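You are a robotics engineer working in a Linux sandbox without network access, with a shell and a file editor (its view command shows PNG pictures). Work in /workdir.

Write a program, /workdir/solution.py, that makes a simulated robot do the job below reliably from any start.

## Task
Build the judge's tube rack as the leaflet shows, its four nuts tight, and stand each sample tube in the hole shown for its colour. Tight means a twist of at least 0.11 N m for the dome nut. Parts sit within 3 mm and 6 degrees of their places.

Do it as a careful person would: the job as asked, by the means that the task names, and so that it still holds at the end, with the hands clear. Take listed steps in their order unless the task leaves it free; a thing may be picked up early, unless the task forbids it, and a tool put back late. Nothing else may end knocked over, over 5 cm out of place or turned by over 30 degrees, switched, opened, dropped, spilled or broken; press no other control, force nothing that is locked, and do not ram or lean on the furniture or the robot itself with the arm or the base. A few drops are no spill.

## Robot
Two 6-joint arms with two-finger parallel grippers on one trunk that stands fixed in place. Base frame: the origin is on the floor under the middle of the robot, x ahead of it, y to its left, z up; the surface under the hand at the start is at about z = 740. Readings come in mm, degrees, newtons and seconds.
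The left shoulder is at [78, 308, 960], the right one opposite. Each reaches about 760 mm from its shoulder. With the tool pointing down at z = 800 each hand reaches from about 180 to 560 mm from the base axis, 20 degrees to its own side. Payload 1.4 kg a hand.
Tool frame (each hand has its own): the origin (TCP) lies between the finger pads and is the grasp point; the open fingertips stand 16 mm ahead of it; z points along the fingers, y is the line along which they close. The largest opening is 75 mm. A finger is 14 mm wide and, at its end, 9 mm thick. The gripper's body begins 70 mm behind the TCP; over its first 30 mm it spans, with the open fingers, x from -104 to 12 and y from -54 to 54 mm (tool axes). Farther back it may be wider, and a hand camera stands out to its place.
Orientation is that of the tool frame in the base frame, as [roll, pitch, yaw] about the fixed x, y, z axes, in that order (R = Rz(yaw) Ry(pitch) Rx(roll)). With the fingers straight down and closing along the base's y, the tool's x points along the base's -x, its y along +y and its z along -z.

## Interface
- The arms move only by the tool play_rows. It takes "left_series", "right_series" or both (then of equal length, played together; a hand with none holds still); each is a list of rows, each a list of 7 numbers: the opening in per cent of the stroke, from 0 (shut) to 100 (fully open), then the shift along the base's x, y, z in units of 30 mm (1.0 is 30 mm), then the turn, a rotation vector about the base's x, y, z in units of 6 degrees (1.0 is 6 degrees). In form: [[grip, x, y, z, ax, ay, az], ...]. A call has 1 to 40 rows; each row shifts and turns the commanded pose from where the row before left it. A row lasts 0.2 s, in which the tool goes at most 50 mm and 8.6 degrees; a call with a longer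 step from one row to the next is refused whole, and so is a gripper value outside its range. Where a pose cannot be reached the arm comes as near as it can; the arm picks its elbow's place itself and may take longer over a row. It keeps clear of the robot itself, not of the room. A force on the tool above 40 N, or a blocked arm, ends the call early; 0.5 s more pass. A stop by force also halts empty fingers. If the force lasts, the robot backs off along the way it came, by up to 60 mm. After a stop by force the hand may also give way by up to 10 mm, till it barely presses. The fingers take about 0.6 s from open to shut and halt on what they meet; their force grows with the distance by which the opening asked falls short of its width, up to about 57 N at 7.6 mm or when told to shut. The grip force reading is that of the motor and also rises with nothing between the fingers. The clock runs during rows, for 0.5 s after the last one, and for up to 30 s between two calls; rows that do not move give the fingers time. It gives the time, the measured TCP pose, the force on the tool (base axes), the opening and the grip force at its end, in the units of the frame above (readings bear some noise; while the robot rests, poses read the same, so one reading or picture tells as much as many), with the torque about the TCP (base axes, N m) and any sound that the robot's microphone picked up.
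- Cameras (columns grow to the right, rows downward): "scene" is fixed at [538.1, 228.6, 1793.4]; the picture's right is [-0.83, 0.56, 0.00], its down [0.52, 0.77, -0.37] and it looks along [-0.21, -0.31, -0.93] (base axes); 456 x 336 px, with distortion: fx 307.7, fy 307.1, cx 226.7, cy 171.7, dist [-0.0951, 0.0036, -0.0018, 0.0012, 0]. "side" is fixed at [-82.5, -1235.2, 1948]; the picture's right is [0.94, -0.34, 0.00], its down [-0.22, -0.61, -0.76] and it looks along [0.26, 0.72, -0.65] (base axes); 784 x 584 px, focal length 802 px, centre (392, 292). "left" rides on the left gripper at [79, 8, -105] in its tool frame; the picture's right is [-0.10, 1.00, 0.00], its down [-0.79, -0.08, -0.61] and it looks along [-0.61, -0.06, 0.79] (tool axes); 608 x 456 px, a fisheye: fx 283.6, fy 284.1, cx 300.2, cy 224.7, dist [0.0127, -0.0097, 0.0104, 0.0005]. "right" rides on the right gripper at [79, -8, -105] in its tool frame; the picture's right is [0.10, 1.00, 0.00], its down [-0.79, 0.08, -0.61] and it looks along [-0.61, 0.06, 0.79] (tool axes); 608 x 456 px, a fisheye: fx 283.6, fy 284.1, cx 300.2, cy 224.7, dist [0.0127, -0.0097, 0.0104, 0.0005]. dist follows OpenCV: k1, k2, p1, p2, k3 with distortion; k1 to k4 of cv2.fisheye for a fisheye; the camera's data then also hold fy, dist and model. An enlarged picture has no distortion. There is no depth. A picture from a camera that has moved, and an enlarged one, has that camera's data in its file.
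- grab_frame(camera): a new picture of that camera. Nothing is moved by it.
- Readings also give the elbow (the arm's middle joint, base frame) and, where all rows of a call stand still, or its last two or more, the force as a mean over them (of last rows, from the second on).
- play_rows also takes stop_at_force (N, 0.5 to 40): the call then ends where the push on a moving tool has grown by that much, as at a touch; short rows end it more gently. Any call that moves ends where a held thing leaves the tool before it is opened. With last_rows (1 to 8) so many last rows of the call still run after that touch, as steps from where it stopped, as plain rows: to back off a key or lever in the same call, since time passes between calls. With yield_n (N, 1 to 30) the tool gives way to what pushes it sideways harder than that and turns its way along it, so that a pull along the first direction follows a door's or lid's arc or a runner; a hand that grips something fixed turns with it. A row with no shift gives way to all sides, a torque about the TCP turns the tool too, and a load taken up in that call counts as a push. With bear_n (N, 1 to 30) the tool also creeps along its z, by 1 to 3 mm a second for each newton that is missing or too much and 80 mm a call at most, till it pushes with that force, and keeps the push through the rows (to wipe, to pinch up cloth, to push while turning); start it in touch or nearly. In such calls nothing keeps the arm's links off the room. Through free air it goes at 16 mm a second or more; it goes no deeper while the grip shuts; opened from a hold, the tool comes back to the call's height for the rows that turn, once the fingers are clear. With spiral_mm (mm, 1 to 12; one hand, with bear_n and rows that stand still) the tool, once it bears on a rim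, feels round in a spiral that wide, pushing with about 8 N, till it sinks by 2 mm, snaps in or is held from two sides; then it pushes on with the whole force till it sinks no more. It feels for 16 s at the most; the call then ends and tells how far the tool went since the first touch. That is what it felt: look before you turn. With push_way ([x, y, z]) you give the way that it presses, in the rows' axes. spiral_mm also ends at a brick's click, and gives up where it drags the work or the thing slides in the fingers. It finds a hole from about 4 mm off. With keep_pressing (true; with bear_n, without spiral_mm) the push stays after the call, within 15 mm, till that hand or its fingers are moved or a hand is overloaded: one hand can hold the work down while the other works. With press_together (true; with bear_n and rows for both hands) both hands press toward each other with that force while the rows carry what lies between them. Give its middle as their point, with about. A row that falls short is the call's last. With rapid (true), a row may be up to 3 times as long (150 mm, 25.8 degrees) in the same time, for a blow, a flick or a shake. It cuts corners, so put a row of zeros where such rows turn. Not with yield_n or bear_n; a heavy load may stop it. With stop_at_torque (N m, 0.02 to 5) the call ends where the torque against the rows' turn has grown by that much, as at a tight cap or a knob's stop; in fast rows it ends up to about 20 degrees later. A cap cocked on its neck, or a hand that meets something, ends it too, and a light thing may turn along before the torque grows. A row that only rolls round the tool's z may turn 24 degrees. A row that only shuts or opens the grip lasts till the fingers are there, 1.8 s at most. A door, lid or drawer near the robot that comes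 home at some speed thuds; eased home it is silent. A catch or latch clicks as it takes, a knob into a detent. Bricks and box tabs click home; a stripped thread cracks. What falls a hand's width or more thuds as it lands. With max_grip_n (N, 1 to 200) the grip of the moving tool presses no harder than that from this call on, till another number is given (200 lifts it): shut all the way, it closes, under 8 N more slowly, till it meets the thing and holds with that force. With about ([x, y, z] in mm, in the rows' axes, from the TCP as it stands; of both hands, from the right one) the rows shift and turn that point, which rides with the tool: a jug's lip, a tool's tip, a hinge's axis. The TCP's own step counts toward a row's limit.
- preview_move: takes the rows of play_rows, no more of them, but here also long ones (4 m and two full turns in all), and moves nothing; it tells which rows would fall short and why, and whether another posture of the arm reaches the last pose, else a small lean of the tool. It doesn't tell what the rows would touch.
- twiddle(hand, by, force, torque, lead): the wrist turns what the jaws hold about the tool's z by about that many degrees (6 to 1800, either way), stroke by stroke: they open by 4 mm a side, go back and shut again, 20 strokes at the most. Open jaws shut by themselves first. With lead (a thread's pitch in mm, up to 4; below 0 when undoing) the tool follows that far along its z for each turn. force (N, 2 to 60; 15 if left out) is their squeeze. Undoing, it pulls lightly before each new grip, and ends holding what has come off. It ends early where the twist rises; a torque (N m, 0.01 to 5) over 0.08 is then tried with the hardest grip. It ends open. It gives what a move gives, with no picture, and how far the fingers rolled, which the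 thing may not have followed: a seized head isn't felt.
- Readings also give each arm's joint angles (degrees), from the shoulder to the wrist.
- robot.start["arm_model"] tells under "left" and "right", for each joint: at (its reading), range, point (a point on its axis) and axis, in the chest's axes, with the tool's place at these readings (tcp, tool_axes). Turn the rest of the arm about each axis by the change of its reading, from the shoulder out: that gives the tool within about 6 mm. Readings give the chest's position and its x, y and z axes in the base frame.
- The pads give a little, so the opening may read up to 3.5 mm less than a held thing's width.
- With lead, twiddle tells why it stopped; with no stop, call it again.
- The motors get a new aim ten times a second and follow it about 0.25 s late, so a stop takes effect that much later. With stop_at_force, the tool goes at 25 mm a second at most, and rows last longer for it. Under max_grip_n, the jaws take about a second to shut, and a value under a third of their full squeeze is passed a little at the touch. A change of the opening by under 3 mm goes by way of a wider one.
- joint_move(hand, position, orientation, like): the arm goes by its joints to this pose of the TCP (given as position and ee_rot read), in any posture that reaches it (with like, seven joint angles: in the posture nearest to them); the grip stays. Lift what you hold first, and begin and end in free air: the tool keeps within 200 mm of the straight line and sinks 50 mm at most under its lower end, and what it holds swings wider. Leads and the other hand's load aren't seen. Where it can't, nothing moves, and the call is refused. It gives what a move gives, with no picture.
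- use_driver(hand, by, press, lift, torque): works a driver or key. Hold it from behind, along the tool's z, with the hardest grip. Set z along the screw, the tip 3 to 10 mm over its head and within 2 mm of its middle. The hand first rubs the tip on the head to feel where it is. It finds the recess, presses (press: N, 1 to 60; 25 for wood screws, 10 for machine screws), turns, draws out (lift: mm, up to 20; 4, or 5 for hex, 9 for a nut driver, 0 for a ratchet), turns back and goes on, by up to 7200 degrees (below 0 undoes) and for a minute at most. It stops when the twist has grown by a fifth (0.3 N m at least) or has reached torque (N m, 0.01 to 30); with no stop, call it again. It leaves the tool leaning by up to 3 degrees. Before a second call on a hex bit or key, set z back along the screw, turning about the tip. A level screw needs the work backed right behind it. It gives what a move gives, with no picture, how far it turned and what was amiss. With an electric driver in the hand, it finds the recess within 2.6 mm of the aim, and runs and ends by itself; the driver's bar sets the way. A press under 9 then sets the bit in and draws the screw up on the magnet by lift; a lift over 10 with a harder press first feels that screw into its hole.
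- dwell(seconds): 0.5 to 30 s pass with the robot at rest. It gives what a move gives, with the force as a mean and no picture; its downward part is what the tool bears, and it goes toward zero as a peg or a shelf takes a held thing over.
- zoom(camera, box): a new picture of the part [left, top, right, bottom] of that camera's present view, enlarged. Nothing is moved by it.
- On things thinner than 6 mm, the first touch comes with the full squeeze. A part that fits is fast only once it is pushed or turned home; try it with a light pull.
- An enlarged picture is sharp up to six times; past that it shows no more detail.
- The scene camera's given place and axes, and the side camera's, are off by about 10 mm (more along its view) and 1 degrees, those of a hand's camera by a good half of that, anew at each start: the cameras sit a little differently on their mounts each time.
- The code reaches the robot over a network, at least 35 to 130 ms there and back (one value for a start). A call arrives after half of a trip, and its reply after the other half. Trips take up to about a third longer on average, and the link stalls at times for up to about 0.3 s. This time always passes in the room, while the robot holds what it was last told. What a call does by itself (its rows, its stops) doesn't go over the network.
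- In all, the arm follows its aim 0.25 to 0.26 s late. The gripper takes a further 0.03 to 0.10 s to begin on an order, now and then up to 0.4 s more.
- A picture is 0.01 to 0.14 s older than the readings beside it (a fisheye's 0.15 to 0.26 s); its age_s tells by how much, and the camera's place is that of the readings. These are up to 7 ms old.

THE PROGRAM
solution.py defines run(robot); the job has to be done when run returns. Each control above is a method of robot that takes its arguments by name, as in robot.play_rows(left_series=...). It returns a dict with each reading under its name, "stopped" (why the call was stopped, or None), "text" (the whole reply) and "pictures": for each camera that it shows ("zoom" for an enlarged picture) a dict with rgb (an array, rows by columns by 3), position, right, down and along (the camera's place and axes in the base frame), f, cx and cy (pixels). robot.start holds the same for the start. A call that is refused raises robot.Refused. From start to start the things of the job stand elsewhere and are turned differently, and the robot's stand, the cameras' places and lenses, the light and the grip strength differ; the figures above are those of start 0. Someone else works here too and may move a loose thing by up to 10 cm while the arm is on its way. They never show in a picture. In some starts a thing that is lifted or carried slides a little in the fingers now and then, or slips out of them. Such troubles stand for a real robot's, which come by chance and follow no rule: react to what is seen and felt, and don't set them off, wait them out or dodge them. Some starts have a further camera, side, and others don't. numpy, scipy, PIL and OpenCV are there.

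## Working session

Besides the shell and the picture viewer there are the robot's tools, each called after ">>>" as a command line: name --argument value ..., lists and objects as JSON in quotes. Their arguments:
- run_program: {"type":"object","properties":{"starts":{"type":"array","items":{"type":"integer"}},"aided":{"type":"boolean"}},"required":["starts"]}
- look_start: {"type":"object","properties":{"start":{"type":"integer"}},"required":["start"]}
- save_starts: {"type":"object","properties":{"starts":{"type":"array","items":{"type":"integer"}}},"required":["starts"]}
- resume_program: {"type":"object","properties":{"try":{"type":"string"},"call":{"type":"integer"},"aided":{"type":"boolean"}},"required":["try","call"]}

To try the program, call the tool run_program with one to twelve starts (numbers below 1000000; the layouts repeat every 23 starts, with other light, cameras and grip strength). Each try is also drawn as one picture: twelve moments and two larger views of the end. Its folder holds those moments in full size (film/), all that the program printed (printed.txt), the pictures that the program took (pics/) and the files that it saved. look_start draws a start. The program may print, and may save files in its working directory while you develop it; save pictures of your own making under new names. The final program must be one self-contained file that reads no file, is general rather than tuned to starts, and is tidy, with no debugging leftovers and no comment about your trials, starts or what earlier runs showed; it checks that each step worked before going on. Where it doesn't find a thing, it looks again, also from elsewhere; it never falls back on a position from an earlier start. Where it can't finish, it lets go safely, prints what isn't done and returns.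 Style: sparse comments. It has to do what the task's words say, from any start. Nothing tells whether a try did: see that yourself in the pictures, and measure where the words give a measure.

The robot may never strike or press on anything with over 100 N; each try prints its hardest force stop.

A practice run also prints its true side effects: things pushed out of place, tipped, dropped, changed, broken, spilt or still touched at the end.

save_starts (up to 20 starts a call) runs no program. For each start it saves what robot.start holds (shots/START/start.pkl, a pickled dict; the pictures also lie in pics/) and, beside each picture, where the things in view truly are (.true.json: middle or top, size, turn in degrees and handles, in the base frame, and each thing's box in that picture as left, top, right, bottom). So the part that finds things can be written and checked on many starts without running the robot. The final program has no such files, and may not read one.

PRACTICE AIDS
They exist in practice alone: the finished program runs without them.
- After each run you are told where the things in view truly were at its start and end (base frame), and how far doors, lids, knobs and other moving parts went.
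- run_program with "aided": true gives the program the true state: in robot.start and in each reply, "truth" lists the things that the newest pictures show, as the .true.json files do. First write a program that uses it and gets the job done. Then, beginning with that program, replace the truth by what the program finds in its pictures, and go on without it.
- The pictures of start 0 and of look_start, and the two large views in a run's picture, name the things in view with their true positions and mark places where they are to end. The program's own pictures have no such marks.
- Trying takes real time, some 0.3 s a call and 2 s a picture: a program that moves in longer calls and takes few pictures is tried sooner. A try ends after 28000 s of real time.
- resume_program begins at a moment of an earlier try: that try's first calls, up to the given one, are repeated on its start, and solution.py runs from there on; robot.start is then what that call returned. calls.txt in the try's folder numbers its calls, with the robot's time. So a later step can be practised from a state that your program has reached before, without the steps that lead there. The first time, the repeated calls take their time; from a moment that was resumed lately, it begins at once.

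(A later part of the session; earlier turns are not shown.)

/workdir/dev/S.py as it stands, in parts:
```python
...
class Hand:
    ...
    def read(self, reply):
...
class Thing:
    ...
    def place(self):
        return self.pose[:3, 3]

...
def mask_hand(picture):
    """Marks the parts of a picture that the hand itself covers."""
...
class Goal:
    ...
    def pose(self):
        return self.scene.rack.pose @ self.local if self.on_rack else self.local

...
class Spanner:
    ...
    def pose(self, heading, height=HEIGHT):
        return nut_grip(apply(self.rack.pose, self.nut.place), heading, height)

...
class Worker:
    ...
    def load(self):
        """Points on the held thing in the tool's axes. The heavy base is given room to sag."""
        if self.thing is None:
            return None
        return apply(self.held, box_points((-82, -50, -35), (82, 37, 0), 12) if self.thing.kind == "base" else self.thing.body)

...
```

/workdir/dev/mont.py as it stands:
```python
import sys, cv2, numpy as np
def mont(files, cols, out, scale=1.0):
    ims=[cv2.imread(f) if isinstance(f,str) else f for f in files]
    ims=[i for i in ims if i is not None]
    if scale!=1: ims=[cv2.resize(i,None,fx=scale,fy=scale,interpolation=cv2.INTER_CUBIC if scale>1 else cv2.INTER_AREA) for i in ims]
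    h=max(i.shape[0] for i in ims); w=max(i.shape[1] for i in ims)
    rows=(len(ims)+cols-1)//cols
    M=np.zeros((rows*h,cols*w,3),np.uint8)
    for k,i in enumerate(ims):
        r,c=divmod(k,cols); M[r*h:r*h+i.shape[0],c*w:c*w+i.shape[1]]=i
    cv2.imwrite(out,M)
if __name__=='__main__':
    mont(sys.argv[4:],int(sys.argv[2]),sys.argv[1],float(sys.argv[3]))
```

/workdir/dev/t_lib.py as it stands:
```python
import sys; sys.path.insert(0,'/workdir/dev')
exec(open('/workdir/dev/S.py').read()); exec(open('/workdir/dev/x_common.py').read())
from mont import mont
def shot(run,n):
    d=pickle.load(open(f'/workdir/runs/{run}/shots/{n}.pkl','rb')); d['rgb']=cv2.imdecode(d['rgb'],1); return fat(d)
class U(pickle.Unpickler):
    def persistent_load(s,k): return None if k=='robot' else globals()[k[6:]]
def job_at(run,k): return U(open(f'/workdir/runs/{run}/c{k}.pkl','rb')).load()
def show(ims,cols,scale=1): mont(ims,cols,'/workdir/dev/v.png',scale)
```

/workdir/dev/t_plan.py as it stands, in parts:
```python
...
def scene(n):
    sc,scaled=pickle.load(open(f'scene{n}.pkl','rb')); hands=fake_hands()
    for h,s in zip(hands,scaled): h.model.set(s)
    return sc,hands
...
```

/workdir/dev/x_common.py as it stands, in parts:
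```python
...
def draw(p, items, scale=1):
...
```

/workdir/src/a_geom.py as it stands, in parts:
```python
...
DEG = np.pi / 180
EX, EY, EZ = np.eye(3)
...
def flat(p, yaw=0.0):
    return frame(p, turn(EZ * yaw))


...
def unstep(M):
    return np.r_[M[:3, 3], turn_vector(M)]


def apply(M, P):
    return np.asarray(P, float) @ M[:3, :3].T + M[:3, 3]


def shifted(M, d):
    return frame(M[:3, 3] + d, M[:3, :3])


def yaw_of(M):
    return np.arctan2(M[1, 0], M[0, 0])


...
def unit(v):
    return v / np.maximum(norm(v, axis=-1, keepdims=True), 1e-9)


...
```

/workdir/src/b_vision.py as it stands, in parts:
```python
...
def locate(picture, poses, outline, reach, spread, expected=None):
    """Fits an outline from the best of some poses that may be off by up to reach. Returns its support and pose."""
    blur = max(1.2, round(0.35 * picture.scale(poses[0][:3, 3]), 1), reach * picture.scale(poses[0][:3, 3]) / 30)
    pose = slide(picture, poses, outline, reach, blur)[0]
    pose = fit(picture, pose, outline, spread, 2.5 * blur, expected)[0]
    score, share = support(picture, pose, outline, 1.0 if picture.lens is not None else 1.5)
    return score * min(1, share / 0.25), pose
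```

```bash
cd /workdir && awk '$1>=603 && $1<=706' runs/030_start26/log.txt | cut -c1-190
```

```text
  605    r go.travel [ 472.1 -132.6  863.1] lag [ 2.6 -1.2 -0.7] F [ 2.  2. -1.] M 0.0 -0.02 0.03 yaw -155 op 14.5 
  606    r glide.line [ 469.1 -132.8  854.8] lag [-0.3 -1.4  0.9] F [ 3.  2. -0.] M 0.02 0.01 0.0 yaw -155 op 14.5 
  608    r onward.line [ 469.  -130.6  854.2] lag [-0.7 -0.7  1.3] F [-3. -2. -0.] M 0.0 0.03 0.0 yaw -156 op 14.5 
  608    r seek.hover [ 469.2 -131.3  854.1] lag [-0.7 -0.7  1.3] F [-2. -2.  0.] M -0.03 0.05 0.02 yaw -156 op 14.5 
  608  fit004 hover.examine_slab pic1 0.90 [ 0.7  2.1  0.3 -0.3 -0.2  0.2]
  608  fit005 hover.examine_held pic2 0.83 [ 1.5  0.6 -0.3 -0.   0.5 -1. ]
  608  fit006 hover.examine_held pic2 0.69 [ 1.2  0.6  0.3  0.1 -0.5 -1. ]
  608  fit007 hover.examine_held pic2 0.88 [ 1.3  0.7 -0.2  0.2  1.1 -1. ]
  608  fit008 hover.examine_tip pic2 0.84 [ 0.6  1.5  0.3 -0.   0.  -0. ]
  611    r onward.line [ 467.8 -133.5  841.7] lag [-0.1 -0.6  0. ] F [ 3.  1. -0.] M -0.02 0.02 -0.02 yaw -154 op 14.5 
  612    r onward.line [ 467.  -134.7  841.9] lag [-0.4 -1.6 -1. ] F [-2. -2. -2.] M -0.02 -0.07 0.0 yaw -154 op 14.5 
  613    r onward.line [ 467.4 -133.9  842.9] lag [-0.2 -1.9 -1.1] F [-1.  1. -0.] M 0.0 -0.01 -0.02 yaw -154 op 14.5 
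  615    r onward.line [ 467.8 -132.   837.4] lag [ 0.4 -0.3  2.8] F [2. 1. 6.] M 0.03 -0.04 0.0 yaw -154 op 14.5 
  616    r glide.line [ 468.2 -134.   843.4] lag [ 1.  -0.4 -0.1] F [ 1.  1. -1.] M -0.03 -0.02 0.01 yaw -154 op 14.5 
  617    r onward.line [ 467.8 -134.   842.8] lag [ 0.1 -1.3 -0.2] F [ 1.  1. -2.] M -0.08 0.02 -0.04 yaw -154 op 14.5 
  618    r onward.line [ 468.6 -132.1  843.1] lag [ 0.1 -0.5 -0.1] F [-3. -2. -0.] M -0.02 0.01 0.02 yaw -154 op 14.5 
  619    r onward.line [ 468.8 -132.4  843.6] lag [0.4 0.  0.5] F [-1. -1. -1.] M 0.0 0.0 0.04 yaw -154 op 14.5 
  622    r onward.line [ 469.3 -133.9  837.8] lag [ 1.1 -0.9  4.8] F [-0.  1.  8.] M -0.04 -0.02 -0.04 yaw -154 op 14.5 
  623    r glide.line [ 468.5 -133.6  842.6] lag [-0.1 -0.6 -0.9] F [-0.  0. -2.] M 0.0 -0.04 0.01 yaw -154 op 14.5 
  624    r onward.line [ 466.7 -134.1  843.1] lag [ 0.7 -0.5 -0.6] F [3. 2. 0.] M 0.0 -0.02 0.04 yaw -154 op 14.5 
  625    r onward.line [ 465.8 -134.8  843.7] lag [ 0.6 -0.9  0.1] F [ 0. -0. -1.] M 0.02 0.03 0.02 yaw -154 op 14.5 
  626    r onward.line [ 465.7 -134.2  843.7] lag [ 0.4 -0.9  0.7] F [-0. -1. -1.] M 0.0 0.01 0.01 yaw -154 op 14.5 
  628    r onward.line [ 466.6 -133.3  834.8] lag [ 1.2 -0.1  2. ] F [5. 2. 4.] M 0.04 0.06 -0.01 yaw -154 op 14.5 
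  629    r let_go.fingers [ 465.4 -134.3  833.8] lag [-0.4 -0.9  0.3] F [ 0. -0.  0.] M 0.02 0.04 -0.02 yaw -154 op 22.5 
  631    r glide.line [ 465.9 -134.2  863.1] lag [ 0.4  0.1 -0.7] F [-1. -0. -1.] M 0.0 0.01 -0.02 yaw -154 op 22.5 
  632    r move.thread_on [ 465.3 -134.2  861.7] lag [ 0.5  0.1 -0.7] F [-1.  1. -1.] M 0.02 0.03 0.04 yaw -154 op 22.5 
  632  fit009 thread_on.examine_seat pic3 0.75 [ 0.9 -1.   4.1  1.1 -0.9 30.1]
  632 CHECKPOINT c2 time 631.9 cpu 8
  632 STEP 2 calls 40 parts 11
  637    r go.travel [ 471.3 -131.8  861.9] lag [-0.1  0.   0.7] F [-3. -1.  0.] M -0.01 0.04 -0.03 yaw -68 op 24.0 
  638    r advance.screw_down [ 471.7 -132.2  862.8] lag [-0.   0.   0.7] F [-4. -2. -1.] M 0.0 -0.01 -0.03 yaw -68 op 24.0 
  638  fit010 screw_down.examine_slab pic4 0.79 [ 1.4  1.7 -0.8  0.2 -0.2  0.3]
  638  fit011 screw_down.examine_seat pic5 0.75 [ 0.8 -0.1  5.1  0.6  0.7 29.3]
  640    r glide.line [ 469.5 -133.6  850.8] lag [-0.3 -1.1 -0.1] F [ 6.  3. -0.] M -0.06 0.05 0.05 yaw -95 op 24.0 
  642    r glide.line [ 470.1 -132.8  831.8] lag [ 0.3 -0.4  1.9] F [-0. -1.  2.] M 0.0 -0.01 -0.01 yaw -95 op 24.0 
  646    r stroke.arc [ 470.1 -132.2  830. ] lag [-0.1  0.7  5.5] F [-4. -2.  0.] M -0.05 0.05 -0.04 yaw 145 op 14.8 stopped in row 12 (right hand): the torque grew by the amount asked; t
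  650    r shift.arc [ 469.9 -133.9  829.4] lag [ 0.1 -1.4 -0.3] F [ 3.  1. -0.] M -0.01 -0.01 -0.05 yaw -95 op 23.6 
  650  fit012 screw_down.examine_slab pic6 0.73 [-1.3 -0.5 -0.7  0.1  0.7  0.3]
  650 TIGHTEN turns 0.3 idle 0.030
  651    r tighten.fingers [ 470.2 -135.4  829.5] lag [-0.2 -1.5 -0.2] F [ 0. -0. -0.] M -0.02 -0.04 0.03 yaw -95 op 14.0 
  653    r tighten.arc [ 469.6 -135.8  827.9] lag [ 2.4 -3.4  6.8] F [ 0. -1.  8.] M 0.1 -0.06 0.03 yaw -100 op 14.0 
  654    r tighten.twist [ 469.4 -135.2  828.4] lag [ 2.4 -3.3  6.8] F [ 1.  1. 10.] M 0.17 0.01 0.03 yaw -100 op 14.0 
  655    r tighten.arc [ 469.2 -135.5  828.1] lag [ 2.  -3.2  7.1] F [-3. -1.  9.] M 0.16 -0.01 0.09 yaw -105 op 14.0 
  656    r tighten.twist [ 469.  -134.7  828.2] lag [ 2.1 -3.2  7.2] F [-2. -1.  9.] M 0.14 -0.05 0.14 yaw -105 op 14.0 
  658    r tighten.arc [ 468.9 -135.5  828.3] lag [ 1.7 -3.2  7.1] F [ 4.  2. 10.] M -0.02 0.27 0.15 yaw -111 op 14.0 
  659    r tighten.twist [ 468.9 -135.5  828.3] lag [ 1.7 -3.2  7.1] F [ 6.  2. 10.] M -0.05 0.25 0.14 yaw -111 op 14.0 
  659  fit013 tighten.examine_slab pic7 0.84 [ 0.8  0.3  0.1  0.3 -0.3 -0.1]
  660    r tighten.arc [ 468.8 -135.7  828.2] lag [ 1.3 -3.1  7.4] F [-1.  2.  9.] M -0.12 0.15 0.15 yaw -117 op 14.0 
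  661    r tighten.twist [ 468.8 -135.7  828.2] lag [ 1.3 -3.1  7.4] F [-0.  1.  9.] M -0.06 0.18 0.16 yaw -117 op 14.0 
  661  fit014 tighten.examine_slab pic8 0.86 [-0.2  0.2 -0.   0.3 -0.2 -0.1]
  664    r tighten.arc [ 468.2 -135.4  828.1] lag [ 0.6 -2.6  7.3] F [ 3.  2. 11.] M -0.04 0.24 0.22 yaw -123 op 14.0 
  664    r tighten.twist [ 468.2 -135.4  828.1] lag [ 0.6 -2.6  7.3] F [ 3.  1. 11.] M 0.0 0.21 0.22 yaw -123 op 14.0 
  664  fit015 tighten.examine_slab pic9 0.88 [ 0.3 -0.1 -0.1  0.5 -0.2 -0. ]
  666    r tighten.twist [ 468.2 -135.4  828.1] lag [ 0.6 -2.6  7.3] F [ 2.  2. 11.] M 0.02 0.18 0.22 yaw -123 op 14.0 
  666    r tighten.twist [ 468.2 -135.4  828.1] lag [ 0.6 -2.6  7.3] F [ 2.  2. 10.] M 0.07 0.21 0.2 yaw -123 op 14.0 
  667    r tighten.twist [ 468.2 -135.4  828.1] lag [ 0.6 -2.6  7.3] F [ 2.  1. 11.] M 0.02 0.18 0.15 yaw -123 op 14.0 
  668    r tighten.twist [ 468.2 -135.4  828.1] lag [ 0.6 -2.6  7.3] F [ 1.  1. 11.] M 0.04 0.19 0.16 yaw -123 op 14.0 
  669    r tighten.twist [ 468.2 -135.4  828.1] lag [ 0.6 -2.6  7.3] F [ 2.  1. 11.] M 0.02 0.16 0.18 yaw -123 op 14.0 
  671    r tighten.arc [ 468.  -135.4  828. ] lag [ 0.7 -2.8  7.3] F [-1.  0. 10.] M 0.05 0.33 0.18 yaw -129 op 14.0 
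  672    r tighten.twist [ 468.  -135.4  828. ] lag [ 0.7 -2.8  7.3] F [-1.  0. 10.] M 0.11 0.27 0.17 yaw -129 op 14.0 
  672  fit016 tighten.examine_slab pic10 0.89 [-0.1  0.  -0.2  0.6 -0.1 -0.1]
  674    r tighten.arc [ 467.7 -135.   828.1] lag [ 0.3 -2.3  7.5] F [ 5.  2. 12.] M 0.09 0.18 0.15 yaw -135 op 13.9 
  674    r tighten.twist [ 467.7 -134.9  828.1] lag [ 0.3 -2.2  7.5] F [ 4.  2. 13.] M 0.11 0.26 0.16 yaw -135 op 13.9 
  674  fit017 tighten.examine_slab pic11 0.90 [ 0.1 -0.2  0.   0.5 -0.1  0.1]
  677    r tighten.arc [ 467.6 -135.   828.1] lag [ 0.3 -2.4  7.2] F [ 4.  2. 12.] M 0.05 0.25 0.15 yaw -141 op 13.9 
  678    r tighten.twist [ 467.6 -135.   828.1] lag [ 0.3 -2.4  7.2] F [ 4.  1. 11.] M 0.12 0.22 0.18 yaw -141 op 13.9 
  678  fit018 tighten.examine_slab pic12 0.88 [-0.1  0.2  0.1  0.7 -0.2 -0.1]
  680    r tighten.arc [ 467.1 -134.8  827.8] lag [-0.4 -2.1  7. ] F [ 6.  2. 11.] M 0.06 0.27 0.16 yaw -147 op 13.9 
  681    r tighten.twist [ 467.1 -134.8  827.8] lag [-0.4 -2.1  7. ] F [ 6.  1. 11.] M 0.06 0.23 0.16 yaw -147 op 13.9 
  681  fit019 tighten.examine_slab pic13 0.87 [ 0.3  0.2 -0.1  0.8 -0.2 -0.1]
  683    r tighten.arc [ 467.1 -134.7  827.5] lag [-0.1 -1.8  7. ] F [-2. -1. 11.] M 0.1 -0.29 0.13 yaw -153 op 14.0 
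  684    r tighten.twist [ 467.1 -134.7  827.5] lag [-0.1 -1.8  7. ] F [-1. -1. 12.] M 0.15 -0.32 0.15 yaw -153 op 14.0 
  684  fit020 tighten.examine_slab pic14 0.88 [-0.1  0.  -0.4  0.7 -0.3  0.1]
  686    r tighten.arc [ 466.9 -134.6  827.9] lag [-0.6 -1.7  7.8] F [ 5.  3. 13.] M -0.22 0.1 0.25 yaw -159 op 14.0 
  687    r tighten.twist [ 466.9 -134.6  827.9] lag [-0.6 -1.7  7.8] F [ 4.  2. 13.] M -0.16 0.08 0.22 yaw -159 op 14.0 
  687  fit021 tighten.examine_slab pic15 0.83 [ 0.5 -0.1  0.6  0.1 -0.1 -0.2]
  688    r tighten.twist [ 466.9 -134.6  827.9] lag [-0.6 -1.7  7.8] F [ 4.  3. 14.] M -0.13 0.01 0.28 yaw -159 op 14.0 
  689    r tighten.twist [ 466.9 -134.6  827.9] lag [-0.6 -1.7  7.8] F [ 4.  3. 13.] M -0.06 0.0 0.19 yaw -159 op 14.0 
  690    r tighten.twist [ 466.9 -134.6  827.9] lag [-0.6 -1.7  7.8] F [ 3.  2. 13.] M -0.11 0.03 0.24 yaw -159 op 14.0 
  690    r tighten.twist [ 466.9 -134.6  827.9] lag [-0.6 -1.7  7.8] F [ 4.  1. 12.] M -0.08 0.0 0.18 yaw -159 op 14.0 
  691    r tighten.twist [ 466.9 -134.6  827.9] lag [-0.6 -1.7  7.8] F [ 4.  2. 13.] M -0.05 -0.02 0.2 yaw -159 op 14.0 
  693    r tighten.arc [ 467.1 -134.8  828. ] lag [ 0.4 -1.2  6.5] F [ 1.  3. 10.] M -0.35 -0.2 0.37 yaw -164 op 14.0 
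  694    r tighten.twist [ 467.3 -134.7  827.5] lag [ 0.4 -1.1  6.5] F [ 0.  2. 11.] M -0.33 -0.24 0.33 yaw -165 op 14.0 
  694  fit022 tighten.examine_slab pic16 0.60 [-0.6 -0.8 -0.7  0.  -0.4 -0.3]
  695    r tighten.twist [ 467.3 -134.7  827.5] lag [ 0.4 -1.1  6.5] F [ 1.  3. 12.] M -0.27 -0.27 0.3 yaw -165 op 14.0 
  696    r tighten.twist [ 467.3 -134.6  827.5] lag [ 0.4 -1.   6.5] F [ 1.  3. 11.] M -0.22 -0.25 0.25 yaw -165 op 14.0 
  697    r tighten.twist [ 467.3 -134.6  827.5] lag [ 0.4 -1.   6.5] F [ 0.  3. 11.] M -0.27 -0.22 0.25 yaw -165 op 14.0 
  697    r tighten.twist [ 467.3 -134.6  827.5] lag [ 0.4 -1.   6.5] F [ 0.  2. 12.] M -0.25 -0.24 0.23 yaw -165 op 14.0 
  698    r tighten.twist [ 467.3 -134.6  827.5] lag [ 0.4 -1.   6.5] F [ 1.  2. 11.] M -0.3 -0.22 0.2 yaw -165 op 14.0 
  700    r tighten.arc [ 467.9 -133.6  829.5] lag [-2.6 -0.9 -0.3] F [ 3.  1. -2.] M 0.0 0.03 0.0 yaw -165 op 13.9 
  702    r shift.arc [ 470.  -132.8  831.1] lag [-0.5 -0.2  1.1] F [-5. -1. -0.] M 0.03 -0.04 -0.01 yaw -165 op 23.9 
  703    r glide.line [ 470.9 -133.1  861.2] lag [ 0.9 -0.2  0.1] F [-1.  0. -1.] M 0.0 -0.03 0.01 yaw -165 op 23.9 
  704    r advance.screw_down [ 470.8 -132.9  860.3] lag [ 1.  -0.1  0.1] F [-1. -1. -0.] M 0.01 -0.02 -0.02 yaw -165 op 23.9 
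  704  fit023 screw_down.examine_slab pic17 0.39 [-0.1  0.1  0.9  0.1 -0.1 -0.3]
  704  fit024 screw_down.examine_slab pic17 0.39 [-0.1  0.1  0.9  0.1 -0.1 -0.3]
  704 TROUBLE Lost the base is not where it was @ work>advance>screw_down>examine_slab
```

```bash
cd /workdir && awk '($1>=828 && $1<=900)' runs/030_start26/log.txt | cut -c1-150; awk '($1>=1020 && $1<=1041)' runs/030_start26/log.txt | cut -c1-150
```

```text
  841    l go.travel [622.3  90.8 821.3] lag [-3.   2.7  3.8] F [-1. -0.  0.] M -0.03 0.01 0.02 yaw 162 op 33.2 
  842    l move.pick [622.3  90.8 821.2] lag [-3.   2.7  3.7] F [-0.  1.  1.] M 0.01 -0.02 0.01 yaw 162 op 33.2 
  842  fit025 examine.examine_part pic46 0.51 [-0.3 -0.7 -0.  -0.  -0.  -0. ]
  842  fit026 examine.examine_part pic46 0.29 [ 1.5 -1.9  0.2  0.   0.   0. ]
  842  fit027 examine.examine_part pic46 0.65 [ 0.8 -0.1 -0.   0.  -0.   1.8]
  842  fit028 examine.examine_part pic46 0.51 [-1.6 -0.2 -0.   0.  -0.   2.4]
  842  fit029 examine.examine_part pic46 0.31 [-1.  -0.8 -0.   0.  -0.  -3.7]
  842  fit030 examine.examine_part pic46 0.52 [ 0.6  0.7  0.1  0.  -0.  -2.3]
  843    l glide.line [628.   92.  821.7] lag [-1.8  1.7  4.3] F [-5.  3.  1.] M -0.02 -0.04 -0.04 yaw 163 op 33.2 
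  845    l glide.line [626.5  91.  781.2] lag [-3.4  0.7  1.8] F [-8.  3.  2.] M -0.02 -0.01 -0.05 yaw 163 op 33.2 
  846    l onward.line [631.5  90.2 780.7] lag [-1.9  0.5  3.1] F [-5.  2.  1.] M 0.0 -0.03 0.0 yaw 164 op 33.2 
  847    l onward.line [630.7  90.7 779.3] lag [-1.1  0.8  3. ] F [-2.  1.  1.] M 0.0 0.02 -0.05 yaw 164 op 33.2 
  848    l onward.line [628.3  91.3 776. ] lag [-2.8  1.7 -0.4] F [-6.  2.  0.] M 0.0 -0.05 0.02 yaw 164 op 33.2 
  850    l onward.line [630.8  91.4 760.6] lag [-1.9  2.7  2.8] F [-3.  2.  1.] M 0.02 0.0 0.03 yaw 164 op 33.2 
  851    l onward.line [630.5  90.6 759.1] lag [-1.4  2.9  4.5] F [-6.  3.  4.] M 0.08 0.05 0.04 yaw 164 op 33.0 
  852    l onward.line [630.3  90.4 758.8] lag [-1.1  3.   5.9] F [-2.  0.  7.] M 0.05 0.05 -0.02 yaw 164 op 33.1 
  854    l pick.fingers [632.5  89.6 759.5] lag [1.1 2.1 6.6] F [-4.  1.  2.] M -0.02 0.02 0.03 yaw 164 op 14.1 
  856    l glide.line [631.2  90.3 779.3] lag [-1.3  0.8 -0.2] F [ 4. -1. -2.] M -0.03 -0.01 0.02 yaw 164 op 14.1 
  860    l go.travel [ 463.8 -160.8  863.6] lag [-1.5  2.   2.7] F [-0. -1.  1.] M 0.04 0.04 0.01 yaw 105 op 14.1 
  862    l glide.line [ 463.  -160.   853.4] lag [-2.3  2.9  2.6] F [-2.  4. -0.] M 0.05 0.04 -0.01 yaw 105 op 14.1 
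  863    l onward.line [ 465.6 -163.5  852. ] lag [-2.2  2.2  3.9] F [-4.  5. -0.] M -0.04 -0.02 0.0 yaw 105 op 14.1 
  864    l seek.hover [ 465.2 -163.4  851.5] lag [-2.2  2.1  4. ] F [-4.  4.  0.] M -0.02 -0.05 -0.01 yaw 105 op 14.1 
  864  fit031 hover.examine_slab pic47 0.59 [1.5 0.6 0.6 0.8 0.5 0.8]
  864  fit032 hover.examine_held pic48 0.84 [-0.6  0.8  0.2  1.5 -0.1  0.5]
  864  fit033 hover.examine_held pic48 0.81 [ 0.6  0.7 -0.2  1.   0.4  0.6]
  864  fit034 hover.examine_held pic48 0.79 [-1.5  0.7  0.4  1.2 -0.4  3.3]
  864  fit035 hover.examine_tip pic48 0.41 [-0.5  5.  -1.9 -0.   0.   0. ]
  866    l onward.line [ 462.7 -161.5  839.8] lag [-2.3  2.6  1.2] F [ 2. -3.  0.] M 0.08 -0.01 0.04 yaw 106 op 14.1 
  867    l onward.line [ 462.7 -162.1  841. ] lag [-2.5  2.5 -0.3] F [ 4. -4. -1.] M 0.04 -0.02 0.0 yaw 107 op 14.1 
  868    l onward.line [ 462.  -161.   842.3] lag [-3.4  3.5 -0.5] F [-1.  0. -1.] M -0.02 0.01 0.02 yaw 107 op 14.1 
  870    l onward.line [ 464.1 -163.6  838. ] lag [-2.2  1.9  4.5] F [-3.  2.  2.] M 0.09 0.06 0.01 yaw 107 op 14.1 
  872    l glide.line [ 459.9 -160.8  844.5] lag [-2.9  1.3  1.5] F [ 2. -2. -2.] M 0.0 -0.01 0.02 yaw 107 op 14.1 
  873    l onward.line [ 463.1 -163.6  844.8] lag [-3.1  1.   3.8] F [-3.  4.  0.] M -0.03 -0.02 0.0 yaw 106 op 14.1 
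  874    l onward.line [ 463.4 -163.2  842.3] lag [-3.1  1.2  3.5] F [-1.  0.  1.] M -0.01 -0.02 0.03 yaw 107 op 14.1 
  876    l onward.line [ 466.3 -166.1  838.4] lag [-0.2 -1.5  8.9] F [0. 1. 4.] M 0.09 0.04 0.06 yaw 106 op 14.1 
  877    l glide.line [ 461.  -162.   843.7] lag [-2.2  1.5  0.6] F [ 2. -4. -1.] M -0.05 0.01 0.01 yaw 107 op 14.1 
  878    l onward.line [ 461.9 -160.   842.8] lag [-2.8  1.9  0.9] F [-3.  3. -1.] M -0.04 0.02 0.04 yaw 107 op 14.1 
  879    l onward.line [ 462.9 -160.1  844. ] lag [-2.3  2.3  2.4] F [-2.  2. -2.] M 0.0 -0.03 0.0 yaw 107 op 14.1 
  880    l onward.line [ 462.3 -160.   843.1] lag [-2.4  2.8  3. ] F [-0.  0.  0.] M 0.01 0.05 0.01 yaw 107 op 14.1 
  882    l onward.line [ 462.1 -161.2  833.2] lag [-2.9  2.1  3.1] F [-1.  0.  0.] M 0.02 0.05 -0.01 yaw 106 op 14.1 
  884    l let_go.fingers [ 462.7 -162.4  834.3] lag [-2.7  0.9  3.4] F [ 6. -6. -0.] M 0.02 0.05 -0.06 yaw 106 op 23.7 
  886    l glide.line [ 460.7 -160.9  864.7] lag [-1.9  1.6  0.4] F [-6.  6. -1.] M -0.04 -0.03 0.0 yaw 106 op 22.1 
  887    l move.thread_on [ 460.6 -160.3  863.2] lag [-2.   1.3  0.9] F [ 0. -0. -2.] M 0.02 0.0 -0.01 yaw 106 op 22.1 
  887  fit036 thread_on.examine_seat pic49 0.39 [ 0.9 -0.6  0.   1.   2.2 52.6]
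  889    l glide.line [ 458.5 -159.2  873.9] lag [-2.1  1.2  0.7] F [ 4. -4. -1.] M -0.04 0.01 -0.01 yaw 106 op 22.1 
  895    l go.travel [270.2 472.  993.5] lag [0.2 2.  3.5] F [2. 1. 1.] M -0.03 -0.01 -0.02 yaw -150 op 22.1 
  900    r go.travel [ 460.1 -169.3  917.6] lag [-1.7  0.5  1.7] F [ 0.  1. -1.] M 0.01 -0.01 0.03 yaw -160 op 50.0 
  900    r confirm.view [ 460.5 -171.1  917.3] lag [-1.6  0.3  1.5] F [-1. -1. -0.] M 0.0 -0.01 0.0 yaw -160 op 50.0 
  900  fit037 confirm.examine_slab pic50 0.82 [-2.5  0.3 -0.2  0.5 -0.2 -1. ]
  900  fit038 confirm.examine_seat pic51 0.21 [ 0.4  2.7 -1.2  0.2 -0.3  5.7]
  900 TROUBLE Lost a nut is not in its place @ work>advance>move>thread_on>confirm
 1032    l go.travel [639.7 372.5 821.1] lag [-3.6  0.5  3.6] F [-2.  0.  1.] M -0.01 0.02 -0.01 yaw -177 op 32.8 
 1032    l move.pick [639.6 373.  820.9] lag [-3.6  0.5  3.5] F [-2.  0. -0.] M 0.03 0.02 -0.02 yaw -177 op 32.8 
 1032  fit039 examine.examine_part pic79 0.54 [ 1.   0.1 -0.1 -0.  -0.  -0. ]
 1032  fit040 examine.examine_part pic79 0.22 [ 0.3 -0.1  0.  -0.   0.   0. ]
 1032  fit041 examine.examine_part pic79 0.70 [ 0.5  0.1  0.1 -0.   0.   4. ]
 1034    l glide.line [642.8 376.  821.4] lag [-2.2  0.3  3.8] F [-3.  0.  0.] M -0.01 -0.01 -0.03 yaw -176 op 32.8 
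 1035    l glide.line [642.3 377.1 782.3] lag [-2.7  1.4  2.7] F [4. 1. 1.] M -0.01 0.04 0.0 yaw -176 op 32.8 
 1036    l onward.line [645.5 375.9 778.8] lag [-2.3  1.4  2. ] F [-4. -1.  2.] M 0.02 0.01 -0.01 yaw -176 op 32.8 
 1037    l onward.line [644.4 374.8 778.5] lag [-3.   0.4  0.9] F [ 3.  0. -2.] M -0.01 -0.04 -0.01 yaw -176 op 32.8 
 1038    l onward.line [644.6 376.  778.9] lag [-3.4  0.6  0.2] F [ 4.  1. -2.] M -0.02 0.03 0.0 yaw -176 op 32.8 
 1040    l onward.line [645.6 376.9 762. ] lag [-2.9  1.7  4.7] F [-0. -0.  0.] M 0.03 0.01 0.04 yaw -176 op 32.8 
 1040 TROUBLE Trouble the fingers met something on their way down @ work>advance>move>pick
```

```bash
cd /workdir/dev && cat > t_v.py <<'EOF'
"""t_v.py RUN cols scale items...   (number = shot, fNNN = fit)"""
import pickle,cv2,sys,numpy as np
from mont import mont
run=sys.argv[1]; ims=[]
for n in sys.argv[4:]:
    im=cv2.imread(f'../runs/{run}/fits/{int(n[1:]):03d}.jpg') if n[0]=='f' else cv2.imdecode(pickle.load(open(f'../runs/{run}/shots/{n}.pkl','rb'))['rgb'],1)[:,:,::-1].copy()
    cv2.putText(im,n,(5,25),0,.8,(0,255,255),2); ims.append(im)
mont(ims,int(sys.argv[2]),'/workdir/dev/v.png',float(sys.argv[3]))
EOF
python3 t_v.py 030_start26 4 0.62 f11 f13 f22 f23 f31 f35 f36 f37 f38 f10 ; grep -E "examine_seat" ../runs/030_start26/log.txt
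```

```text
  632  fit009 thread_on.examine_seat pic3 0.75 [ 0.9 -1.   4.1  1.1 -0.9 30.1]
  638  fit011 screw_down.examine_seat pic5 0.75 [ 0.8 -0.1  5.1  0.6  0.7 29.3]
  887  fit036 thread_on.examine_seat pic49 0.39 [ 0.9 -0.6  0.   1.   2.2 52.6]
  900  fit038 confirm.examine_seat pic51 0.21 [ 0.4  2.7 -1.2  0.2 -0.3  5.7]
 1102  fit050 thread_on.examine_seat pic83 0.64 [-1.7 -0.3  3.7 -1.3  0.8 41.8]
 1118  fit052 screw_down.examine_seat pic85 0.83 [ 0.8  0.2  4.2 -0.  -0.2 47.2]
 1150  fit056 screw_down.examine_seat pic89 0.83 [ 0.9  0.4  4.8  1.8 -1.1 13.1]
 1199  fit070 thread_on.examine_seat pic95 0.81 [ 0.7  1.1  3.2  0.6 -1.9  5. ]
 1214  fit072 screw_down.examine_seat pic97 0.83 [ 1.5  0.7  4.1  0.6  1.1 10.2]
 1309  fit078 screw_down.examine_seat pic103 0.79 [ 0.1 -1.3  1.7  0.4 -1.1 41.6]
```

View /workdir/dev/v.png

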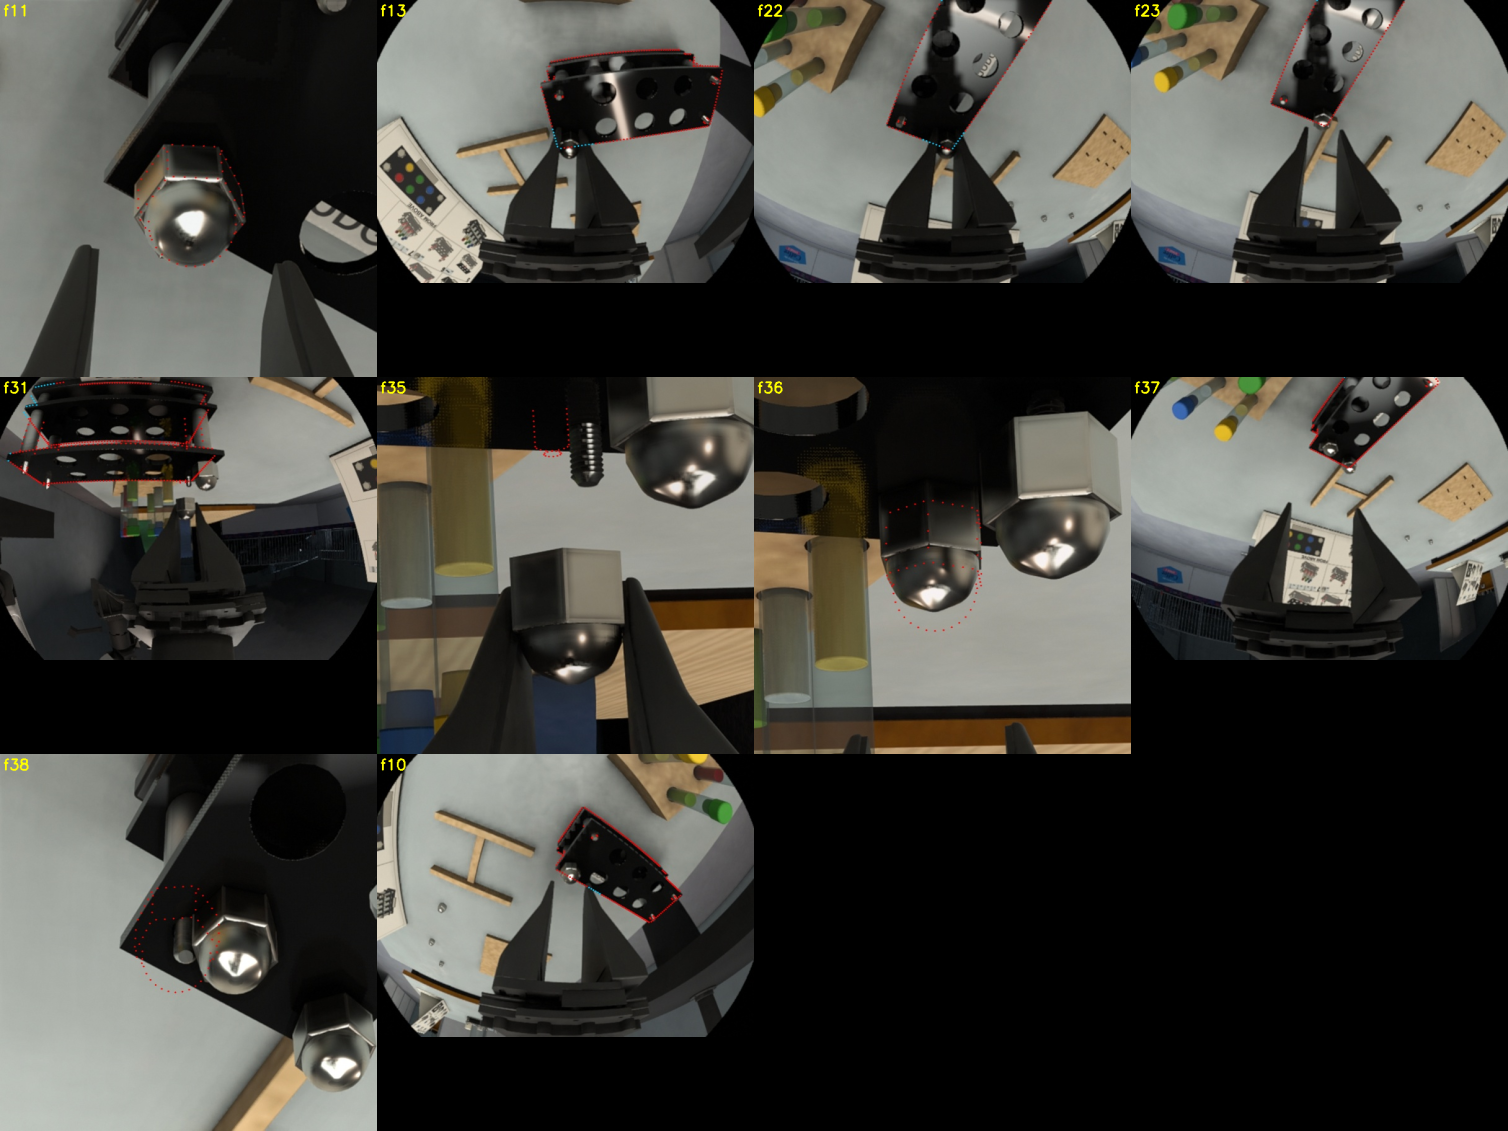

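```bash
cd /workdir/dev && cat > t_tmp.py <<'EOF'
exec(open('t_lib.py').read())
job=job_at('030_start26',4); rack=job.scene.rack; p0=flat((*rack.place[:2],751),yaw_of(rack.pose)); print(rack.place,yaw_of(rack.pose)/DEG)
f=mask_hand(shot('030_start26',47)); z=shot('030_start26',48); res=[]
view=unit((p0[:3,3]-f.pose[:3,3])*(1,1,0))
for d in range(-15,16,5):
  for dz in (-6,-3,0,3,6):
    p=shifted(p0,view*d+EZ*dz); s,q=locate(f,[p],rack.outline,6,(9,9,6,1.5,1.5,3),p0); s,q=locate(f,[q],rack.outline,1,(9,9,6,1.5,1.5,3),p0); res.append((s,d,dz,q))
res.sort(key=lambda r:-r[0])
for s,d,dz,q in res[:12]: print('%.2f'%s,d,dz,unstep(inv(p0)@q)/(1,1,1,DEG,DEG,DEG),apply(q,(-63,19,68)))
q=res[0][3]; print(f.pose[:3,3], apply(p0,(-63,19,68)))
show([draw(f,[(q,rack.outline)],2)[:500], draw(f,[(p0,rack.outline)],2)[:500]],1)
EOF
python3 t_tmp.py;  awk '($1>=1066 && $1<=1152)' ../runs/030_start26/log.txt | cut -c1-170 | grep -v "onward\|glide"
```

```text
[ 405.85 -145.48  750.29] 174.7379322389778
0.71 -10 3 [-2.46 -4.61  2.67 -0.11  0.25  0.26] [ 469.51 -165.65  821.91]
0.71 -5 6 [-2.45 -4.61  2.67 -0.11  0.26  0.27] [ 469.5  -165.62  821.93]
0.71 -5 0 [-2.45 -4.6   2.66 -0.11  0.25  0.25] [ 469.5  -165.67  821.9 ]
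0.71 -10 6 [-2.46 -4.6   2.67 -0.11  0.25  0.24] [ 469.51 -165.67  821.9 ]
0.71 0 6 [-2.47 -4.6   2.67 -0.11  0.25  0.24] [ 469.52 -165.67  821.9 ]
0.71 -10 0 [-2.47 -4.61  2.67 -0.11  0.26  0.26] [ 469.52 -165.64  821.92]
0.71 -5 3 [-2.47 -4.61  2.68 -0.11  0.26  0.26] [ 469.52 -165.64  821.92]
0.71 -5 -3 [-2.48 -4.61  2.67 -0.11  0.26  0.26] [ 469.52 -165.64  821.92]
0.71 0 3 [-2.48 -4.61  2.67 -0.11  0.26  0.26] [ 469.53 -165.64  821.92]
0.71 -10 -3 [-2.48 -4.6   2.67 -0.11  0.24  0.23] [ 469.53 -165.68  821.91]
0.70 -5 -6 [-3.25 -3.08  2.05  0.11  0.38  0.59] [ 470.18 -166.61  821.5 ]
0.59 5 0 [1.59 0.65 0.62 0.81 0.63 0.98] [ 464.94 -168.61  820.56]
[436.28 -20.71 864.58] [ 466.84 -170.18  819.  ]
 1067    l go.travel [ 462.  -162.8  863.5] lag [-3.1  1.   2.3] F [ 0. -0.  2.] M 0.0 -0.01 0.02 yaw 105 op 14.4 
 1071    l seek.hover [ 464.3 -164.6  850.4] lag [-2.7  1.1  1.8] F [-4.  4. -0.] M -0.03 0.01 0.03 yaw 105 op 14.4 
 1071  fit045 hover.examine_slab pic81 0.54 [-2.2 -0.3  0.1  0.9  0.2  0.4]
 1071  fit046 hover.examine_held pic82 0.78 [ 0.6  0.7  0.1  0.4 -0.4  2.7]
 1071  fit047 hover.examine_held pic82 0.81 [-0.6  0.7  0.4  0.9  0.   1.9]
 1071  fit048 hover.examine_held pic82 0.77 [-0.6  0.8  0.4  0.9 -0.5  2.7]
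 1071  fit049 hover.examine_tip pic82 0.31 [-0.4 -3.5  1.5 -0.  -0.  -0. ]
 1100    l let_go.fingers [ 469.7 -163.9  832.1] lag [-2.9  0.8  2.6] F [-4.  4.  0.] M -0.06 0.03 0.0 yaw 104 op 22.6 
 1102    l move.thread_on [ 467.3 -162.3  860.8] lag [-2.3  0.9  0.1] F [-0. -1. -1.] M -0.04 -0.01 -0.01 yaw 104 op 22.6 
 1102  fit050 thread_on.examine_seat pic83 0.64 [-1.7 -0.3  3.7 -1.3  0.8 41.8]
 1102 CHECKPOINT c8 time 1102.3 cpu 82
 1102 STEP 8 calls 332 parts 12
 1111    l go.travel [268.5 471.4 991.1] lag [-1.5  1.4  1.1] F [-1.  0. -2.] M 0.02 -0.02 0.0 yaw -150 op 22.6 
 1117    r go.travel [ 468.6 -169.8  862.7] lag [-0.3 -0.1  1. ] F [-1. -0.  0.] M -0.03 -0.02 0.02 yaw -72 op 24.3 
 1118    r advance.screw_down [ 468.9 -171.3  862.6] lag [-0.3 -0.1  0.9] F [-0. -0.  1.] M -0.02 0.0 0.0 yaw -73 op 24.3 
 1118  fit051 screw_down.examine_slab pic84 0.83 [ 2.  -1.3  0.3  0.1 -0.   1.3]
 1118  fit052 screw_down.examine_seat pic85 0.83 [ 0.8  0.2  4.2 -0.  -0.2 47.2]
 1124    r stroke.arc [ 469.1 -170.4  834.4] lag [-1.2 -7.2  8. ] F [3. 2. 2.] M -0.05 -0.04 0.01 yaw -82 op 14.7 stopped in row 3 (right hand): the torque grew by the am
 1126    r shift.arc [ 467.3 -167.2  830.9] lag [-0.5  0.4 -0.4] F [ 1. -1.  0.] M -0.01 0.04 0.0 yaw -81 op 23.6 
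 1126  fit053 screw_down.examine_slab pic86 0.73 [ 0.3 -1.8  0.1  0.2  0.2  0.5]
 1126 TIGHTEN turns 0.0 idle 0.030
 1127    r tighten.fingers [ 468.7 -167.6  831.1] lag [ 0.8 -0.  -0.5] F [1. 0. 2.] M -0.03 0.03 -0.03 yaw -82 op 13.8 
 1129    r tighten.arc [ 467.2 -166.5  829.3] lag [ 2.5 -2.5  7.8] F [ 0.  0. 14.] M 0.22 0.24 0.03 yaw -87 op 13.9 
 1130    r tighten.twist [ 467.4 -167.6  829.5] lag [ 2.5 -2.5  7.8] F [ 0. -2. 13.] M 0.24 0.18 0.05 yaw -87 op 13.9 
 1131    r tighten.arc [ 467.8 -168.5  829.5] lag [ 3.  -4.4  8. ] F [-1. -0. 13.] M 0.18 0.3 0.02 yaw -92 op 13.9 
 1132    r tighten.twist [ 467.7 -168.2  829.5] lag [ 3.  -4.4  8. ] F [-0.  0. 14.] M 0.17 0.21 0.08 yaw -92 op 13.9 
 1134    r tighten.arc [ 467.8 -169.   829.5] lag [ 3.  -4.9  8.1] F [ 4.  2. 16.] M 0.14 0.32 0.02 yaw -99 op 13.9 
 1134    r tighten.twist [ 467.5 -168.2  829.4] lag [ 2.9 -4.9  8. ] F [ 4.  1. 17.] M 0.07 0.25 0.04 yaw -99 op 13.9 
 1136    r tighten.arc [ 466.9 -168.4  829.5] lag [ 2.1 -4.3  8.1] F [-1. -2. 14.] M 0.19 0.05 0.09 yaw -105 op 13.9 
 1137    r tighten.twist [ 467.  -168.3  829.5] lag [ 2.2 -4.2  8.1] F [-1. -0. 14.] M 0.2 0.06 0.07 yaw -105 op 13.9 
 1138    r tighten.arc [ 466.9 -168.7  829.5] lag [ 2.1 -4.7  8.1] F [ 0. -0. 13.] M 0.06 0.02 0.41 yaw -109 op 13.9 
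 1139    r tighten.twist [ 467.  -168.8  829.5] lag [ 2.2 -4.8  8.1] F [-0. -0. 13.] M 0.05 0.06 0.37 yaw -109 op 13.9 
 1139  fit054 tighten.examine_slab pic87 0.86 [ 0.4  0.8 -0.8 -0.1 -0.2  0.5]
 1140    r tighten.twist [ 467.  -168.8  829.5] lag [ 2.2 -4.8  8.1] F [-0.  1. 12.] M 0.05 0.04 0.4 yaw -109 op 13.9 
 1141    r tighten.twist [ 467.  -168.8  829.5] lag [ 2.2 -4.8  8.1] F [-1.  0. 12.] M 0.02 0.03 0.4 yaw -109 op 13.9 
 1142    r tighten.twist [ 466.9 -168.8  829.5] lag [ 2.1 -4.8  8.1] F [ 1.  1. 13.] M 0.09 0.08 0.38 yaw -109 op 13.9 
 1143    r tighten.twist [ 466.9 -168.8  829.5] lag [ 2.1 -4.8  8.1] F [-1.  1. 13.] M 0.09 0.01 0.39 yaw -109 op 13.9 
 1144    r tighten.twist [ 466.9 -168.8  829.5] lag [ 2.1 -4.8  8.1] F [-0.  1. 14.] M 0.06 0.11 0.39 yaw -109 op 13.9 
 1145    r tighten.arc [ 467.6 -168.3  831. ] lag [-0.2 -2.7  1.1] F [-4. -2.  0.] M -0.1 -0.17 0.24 yaw -109 op 13.8 
 1147    r shift.arc [ 466.6 -168.   829.5] lag [-1.2 -2.3 -0.3] F [ 2.  0. -0.] M -0.08 0.04 0.02 yaw -110 op 24.0 
 1150    r advance.screw_down [ 465.3 -167.5  856.6] lag [-1.1  1.  -2.4] F [ 0. -0. -1.] M -0.02 -0.01 0.03 yaw -109 op 24.0 
 1150  fit055 screw_down.examine_slab pic88 0.84 [-0.8  0.6  0.3 -0.  -0.1  0.2]
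 1150  fit056 screw_down.examine_seat pic89 0.83 [ 0.9  0.4  4.8  1.8 -1.1 13.1]
 1150 CHECKPOINT c9 time 1149.7 cpu 84
 1150 STEP 9 calls 368 parts 12
 1150 PLAN nut   [653. 376. 740.] left lean 36  cost 1.0 -> rack [ 63. -19.  60.] drop 0
```

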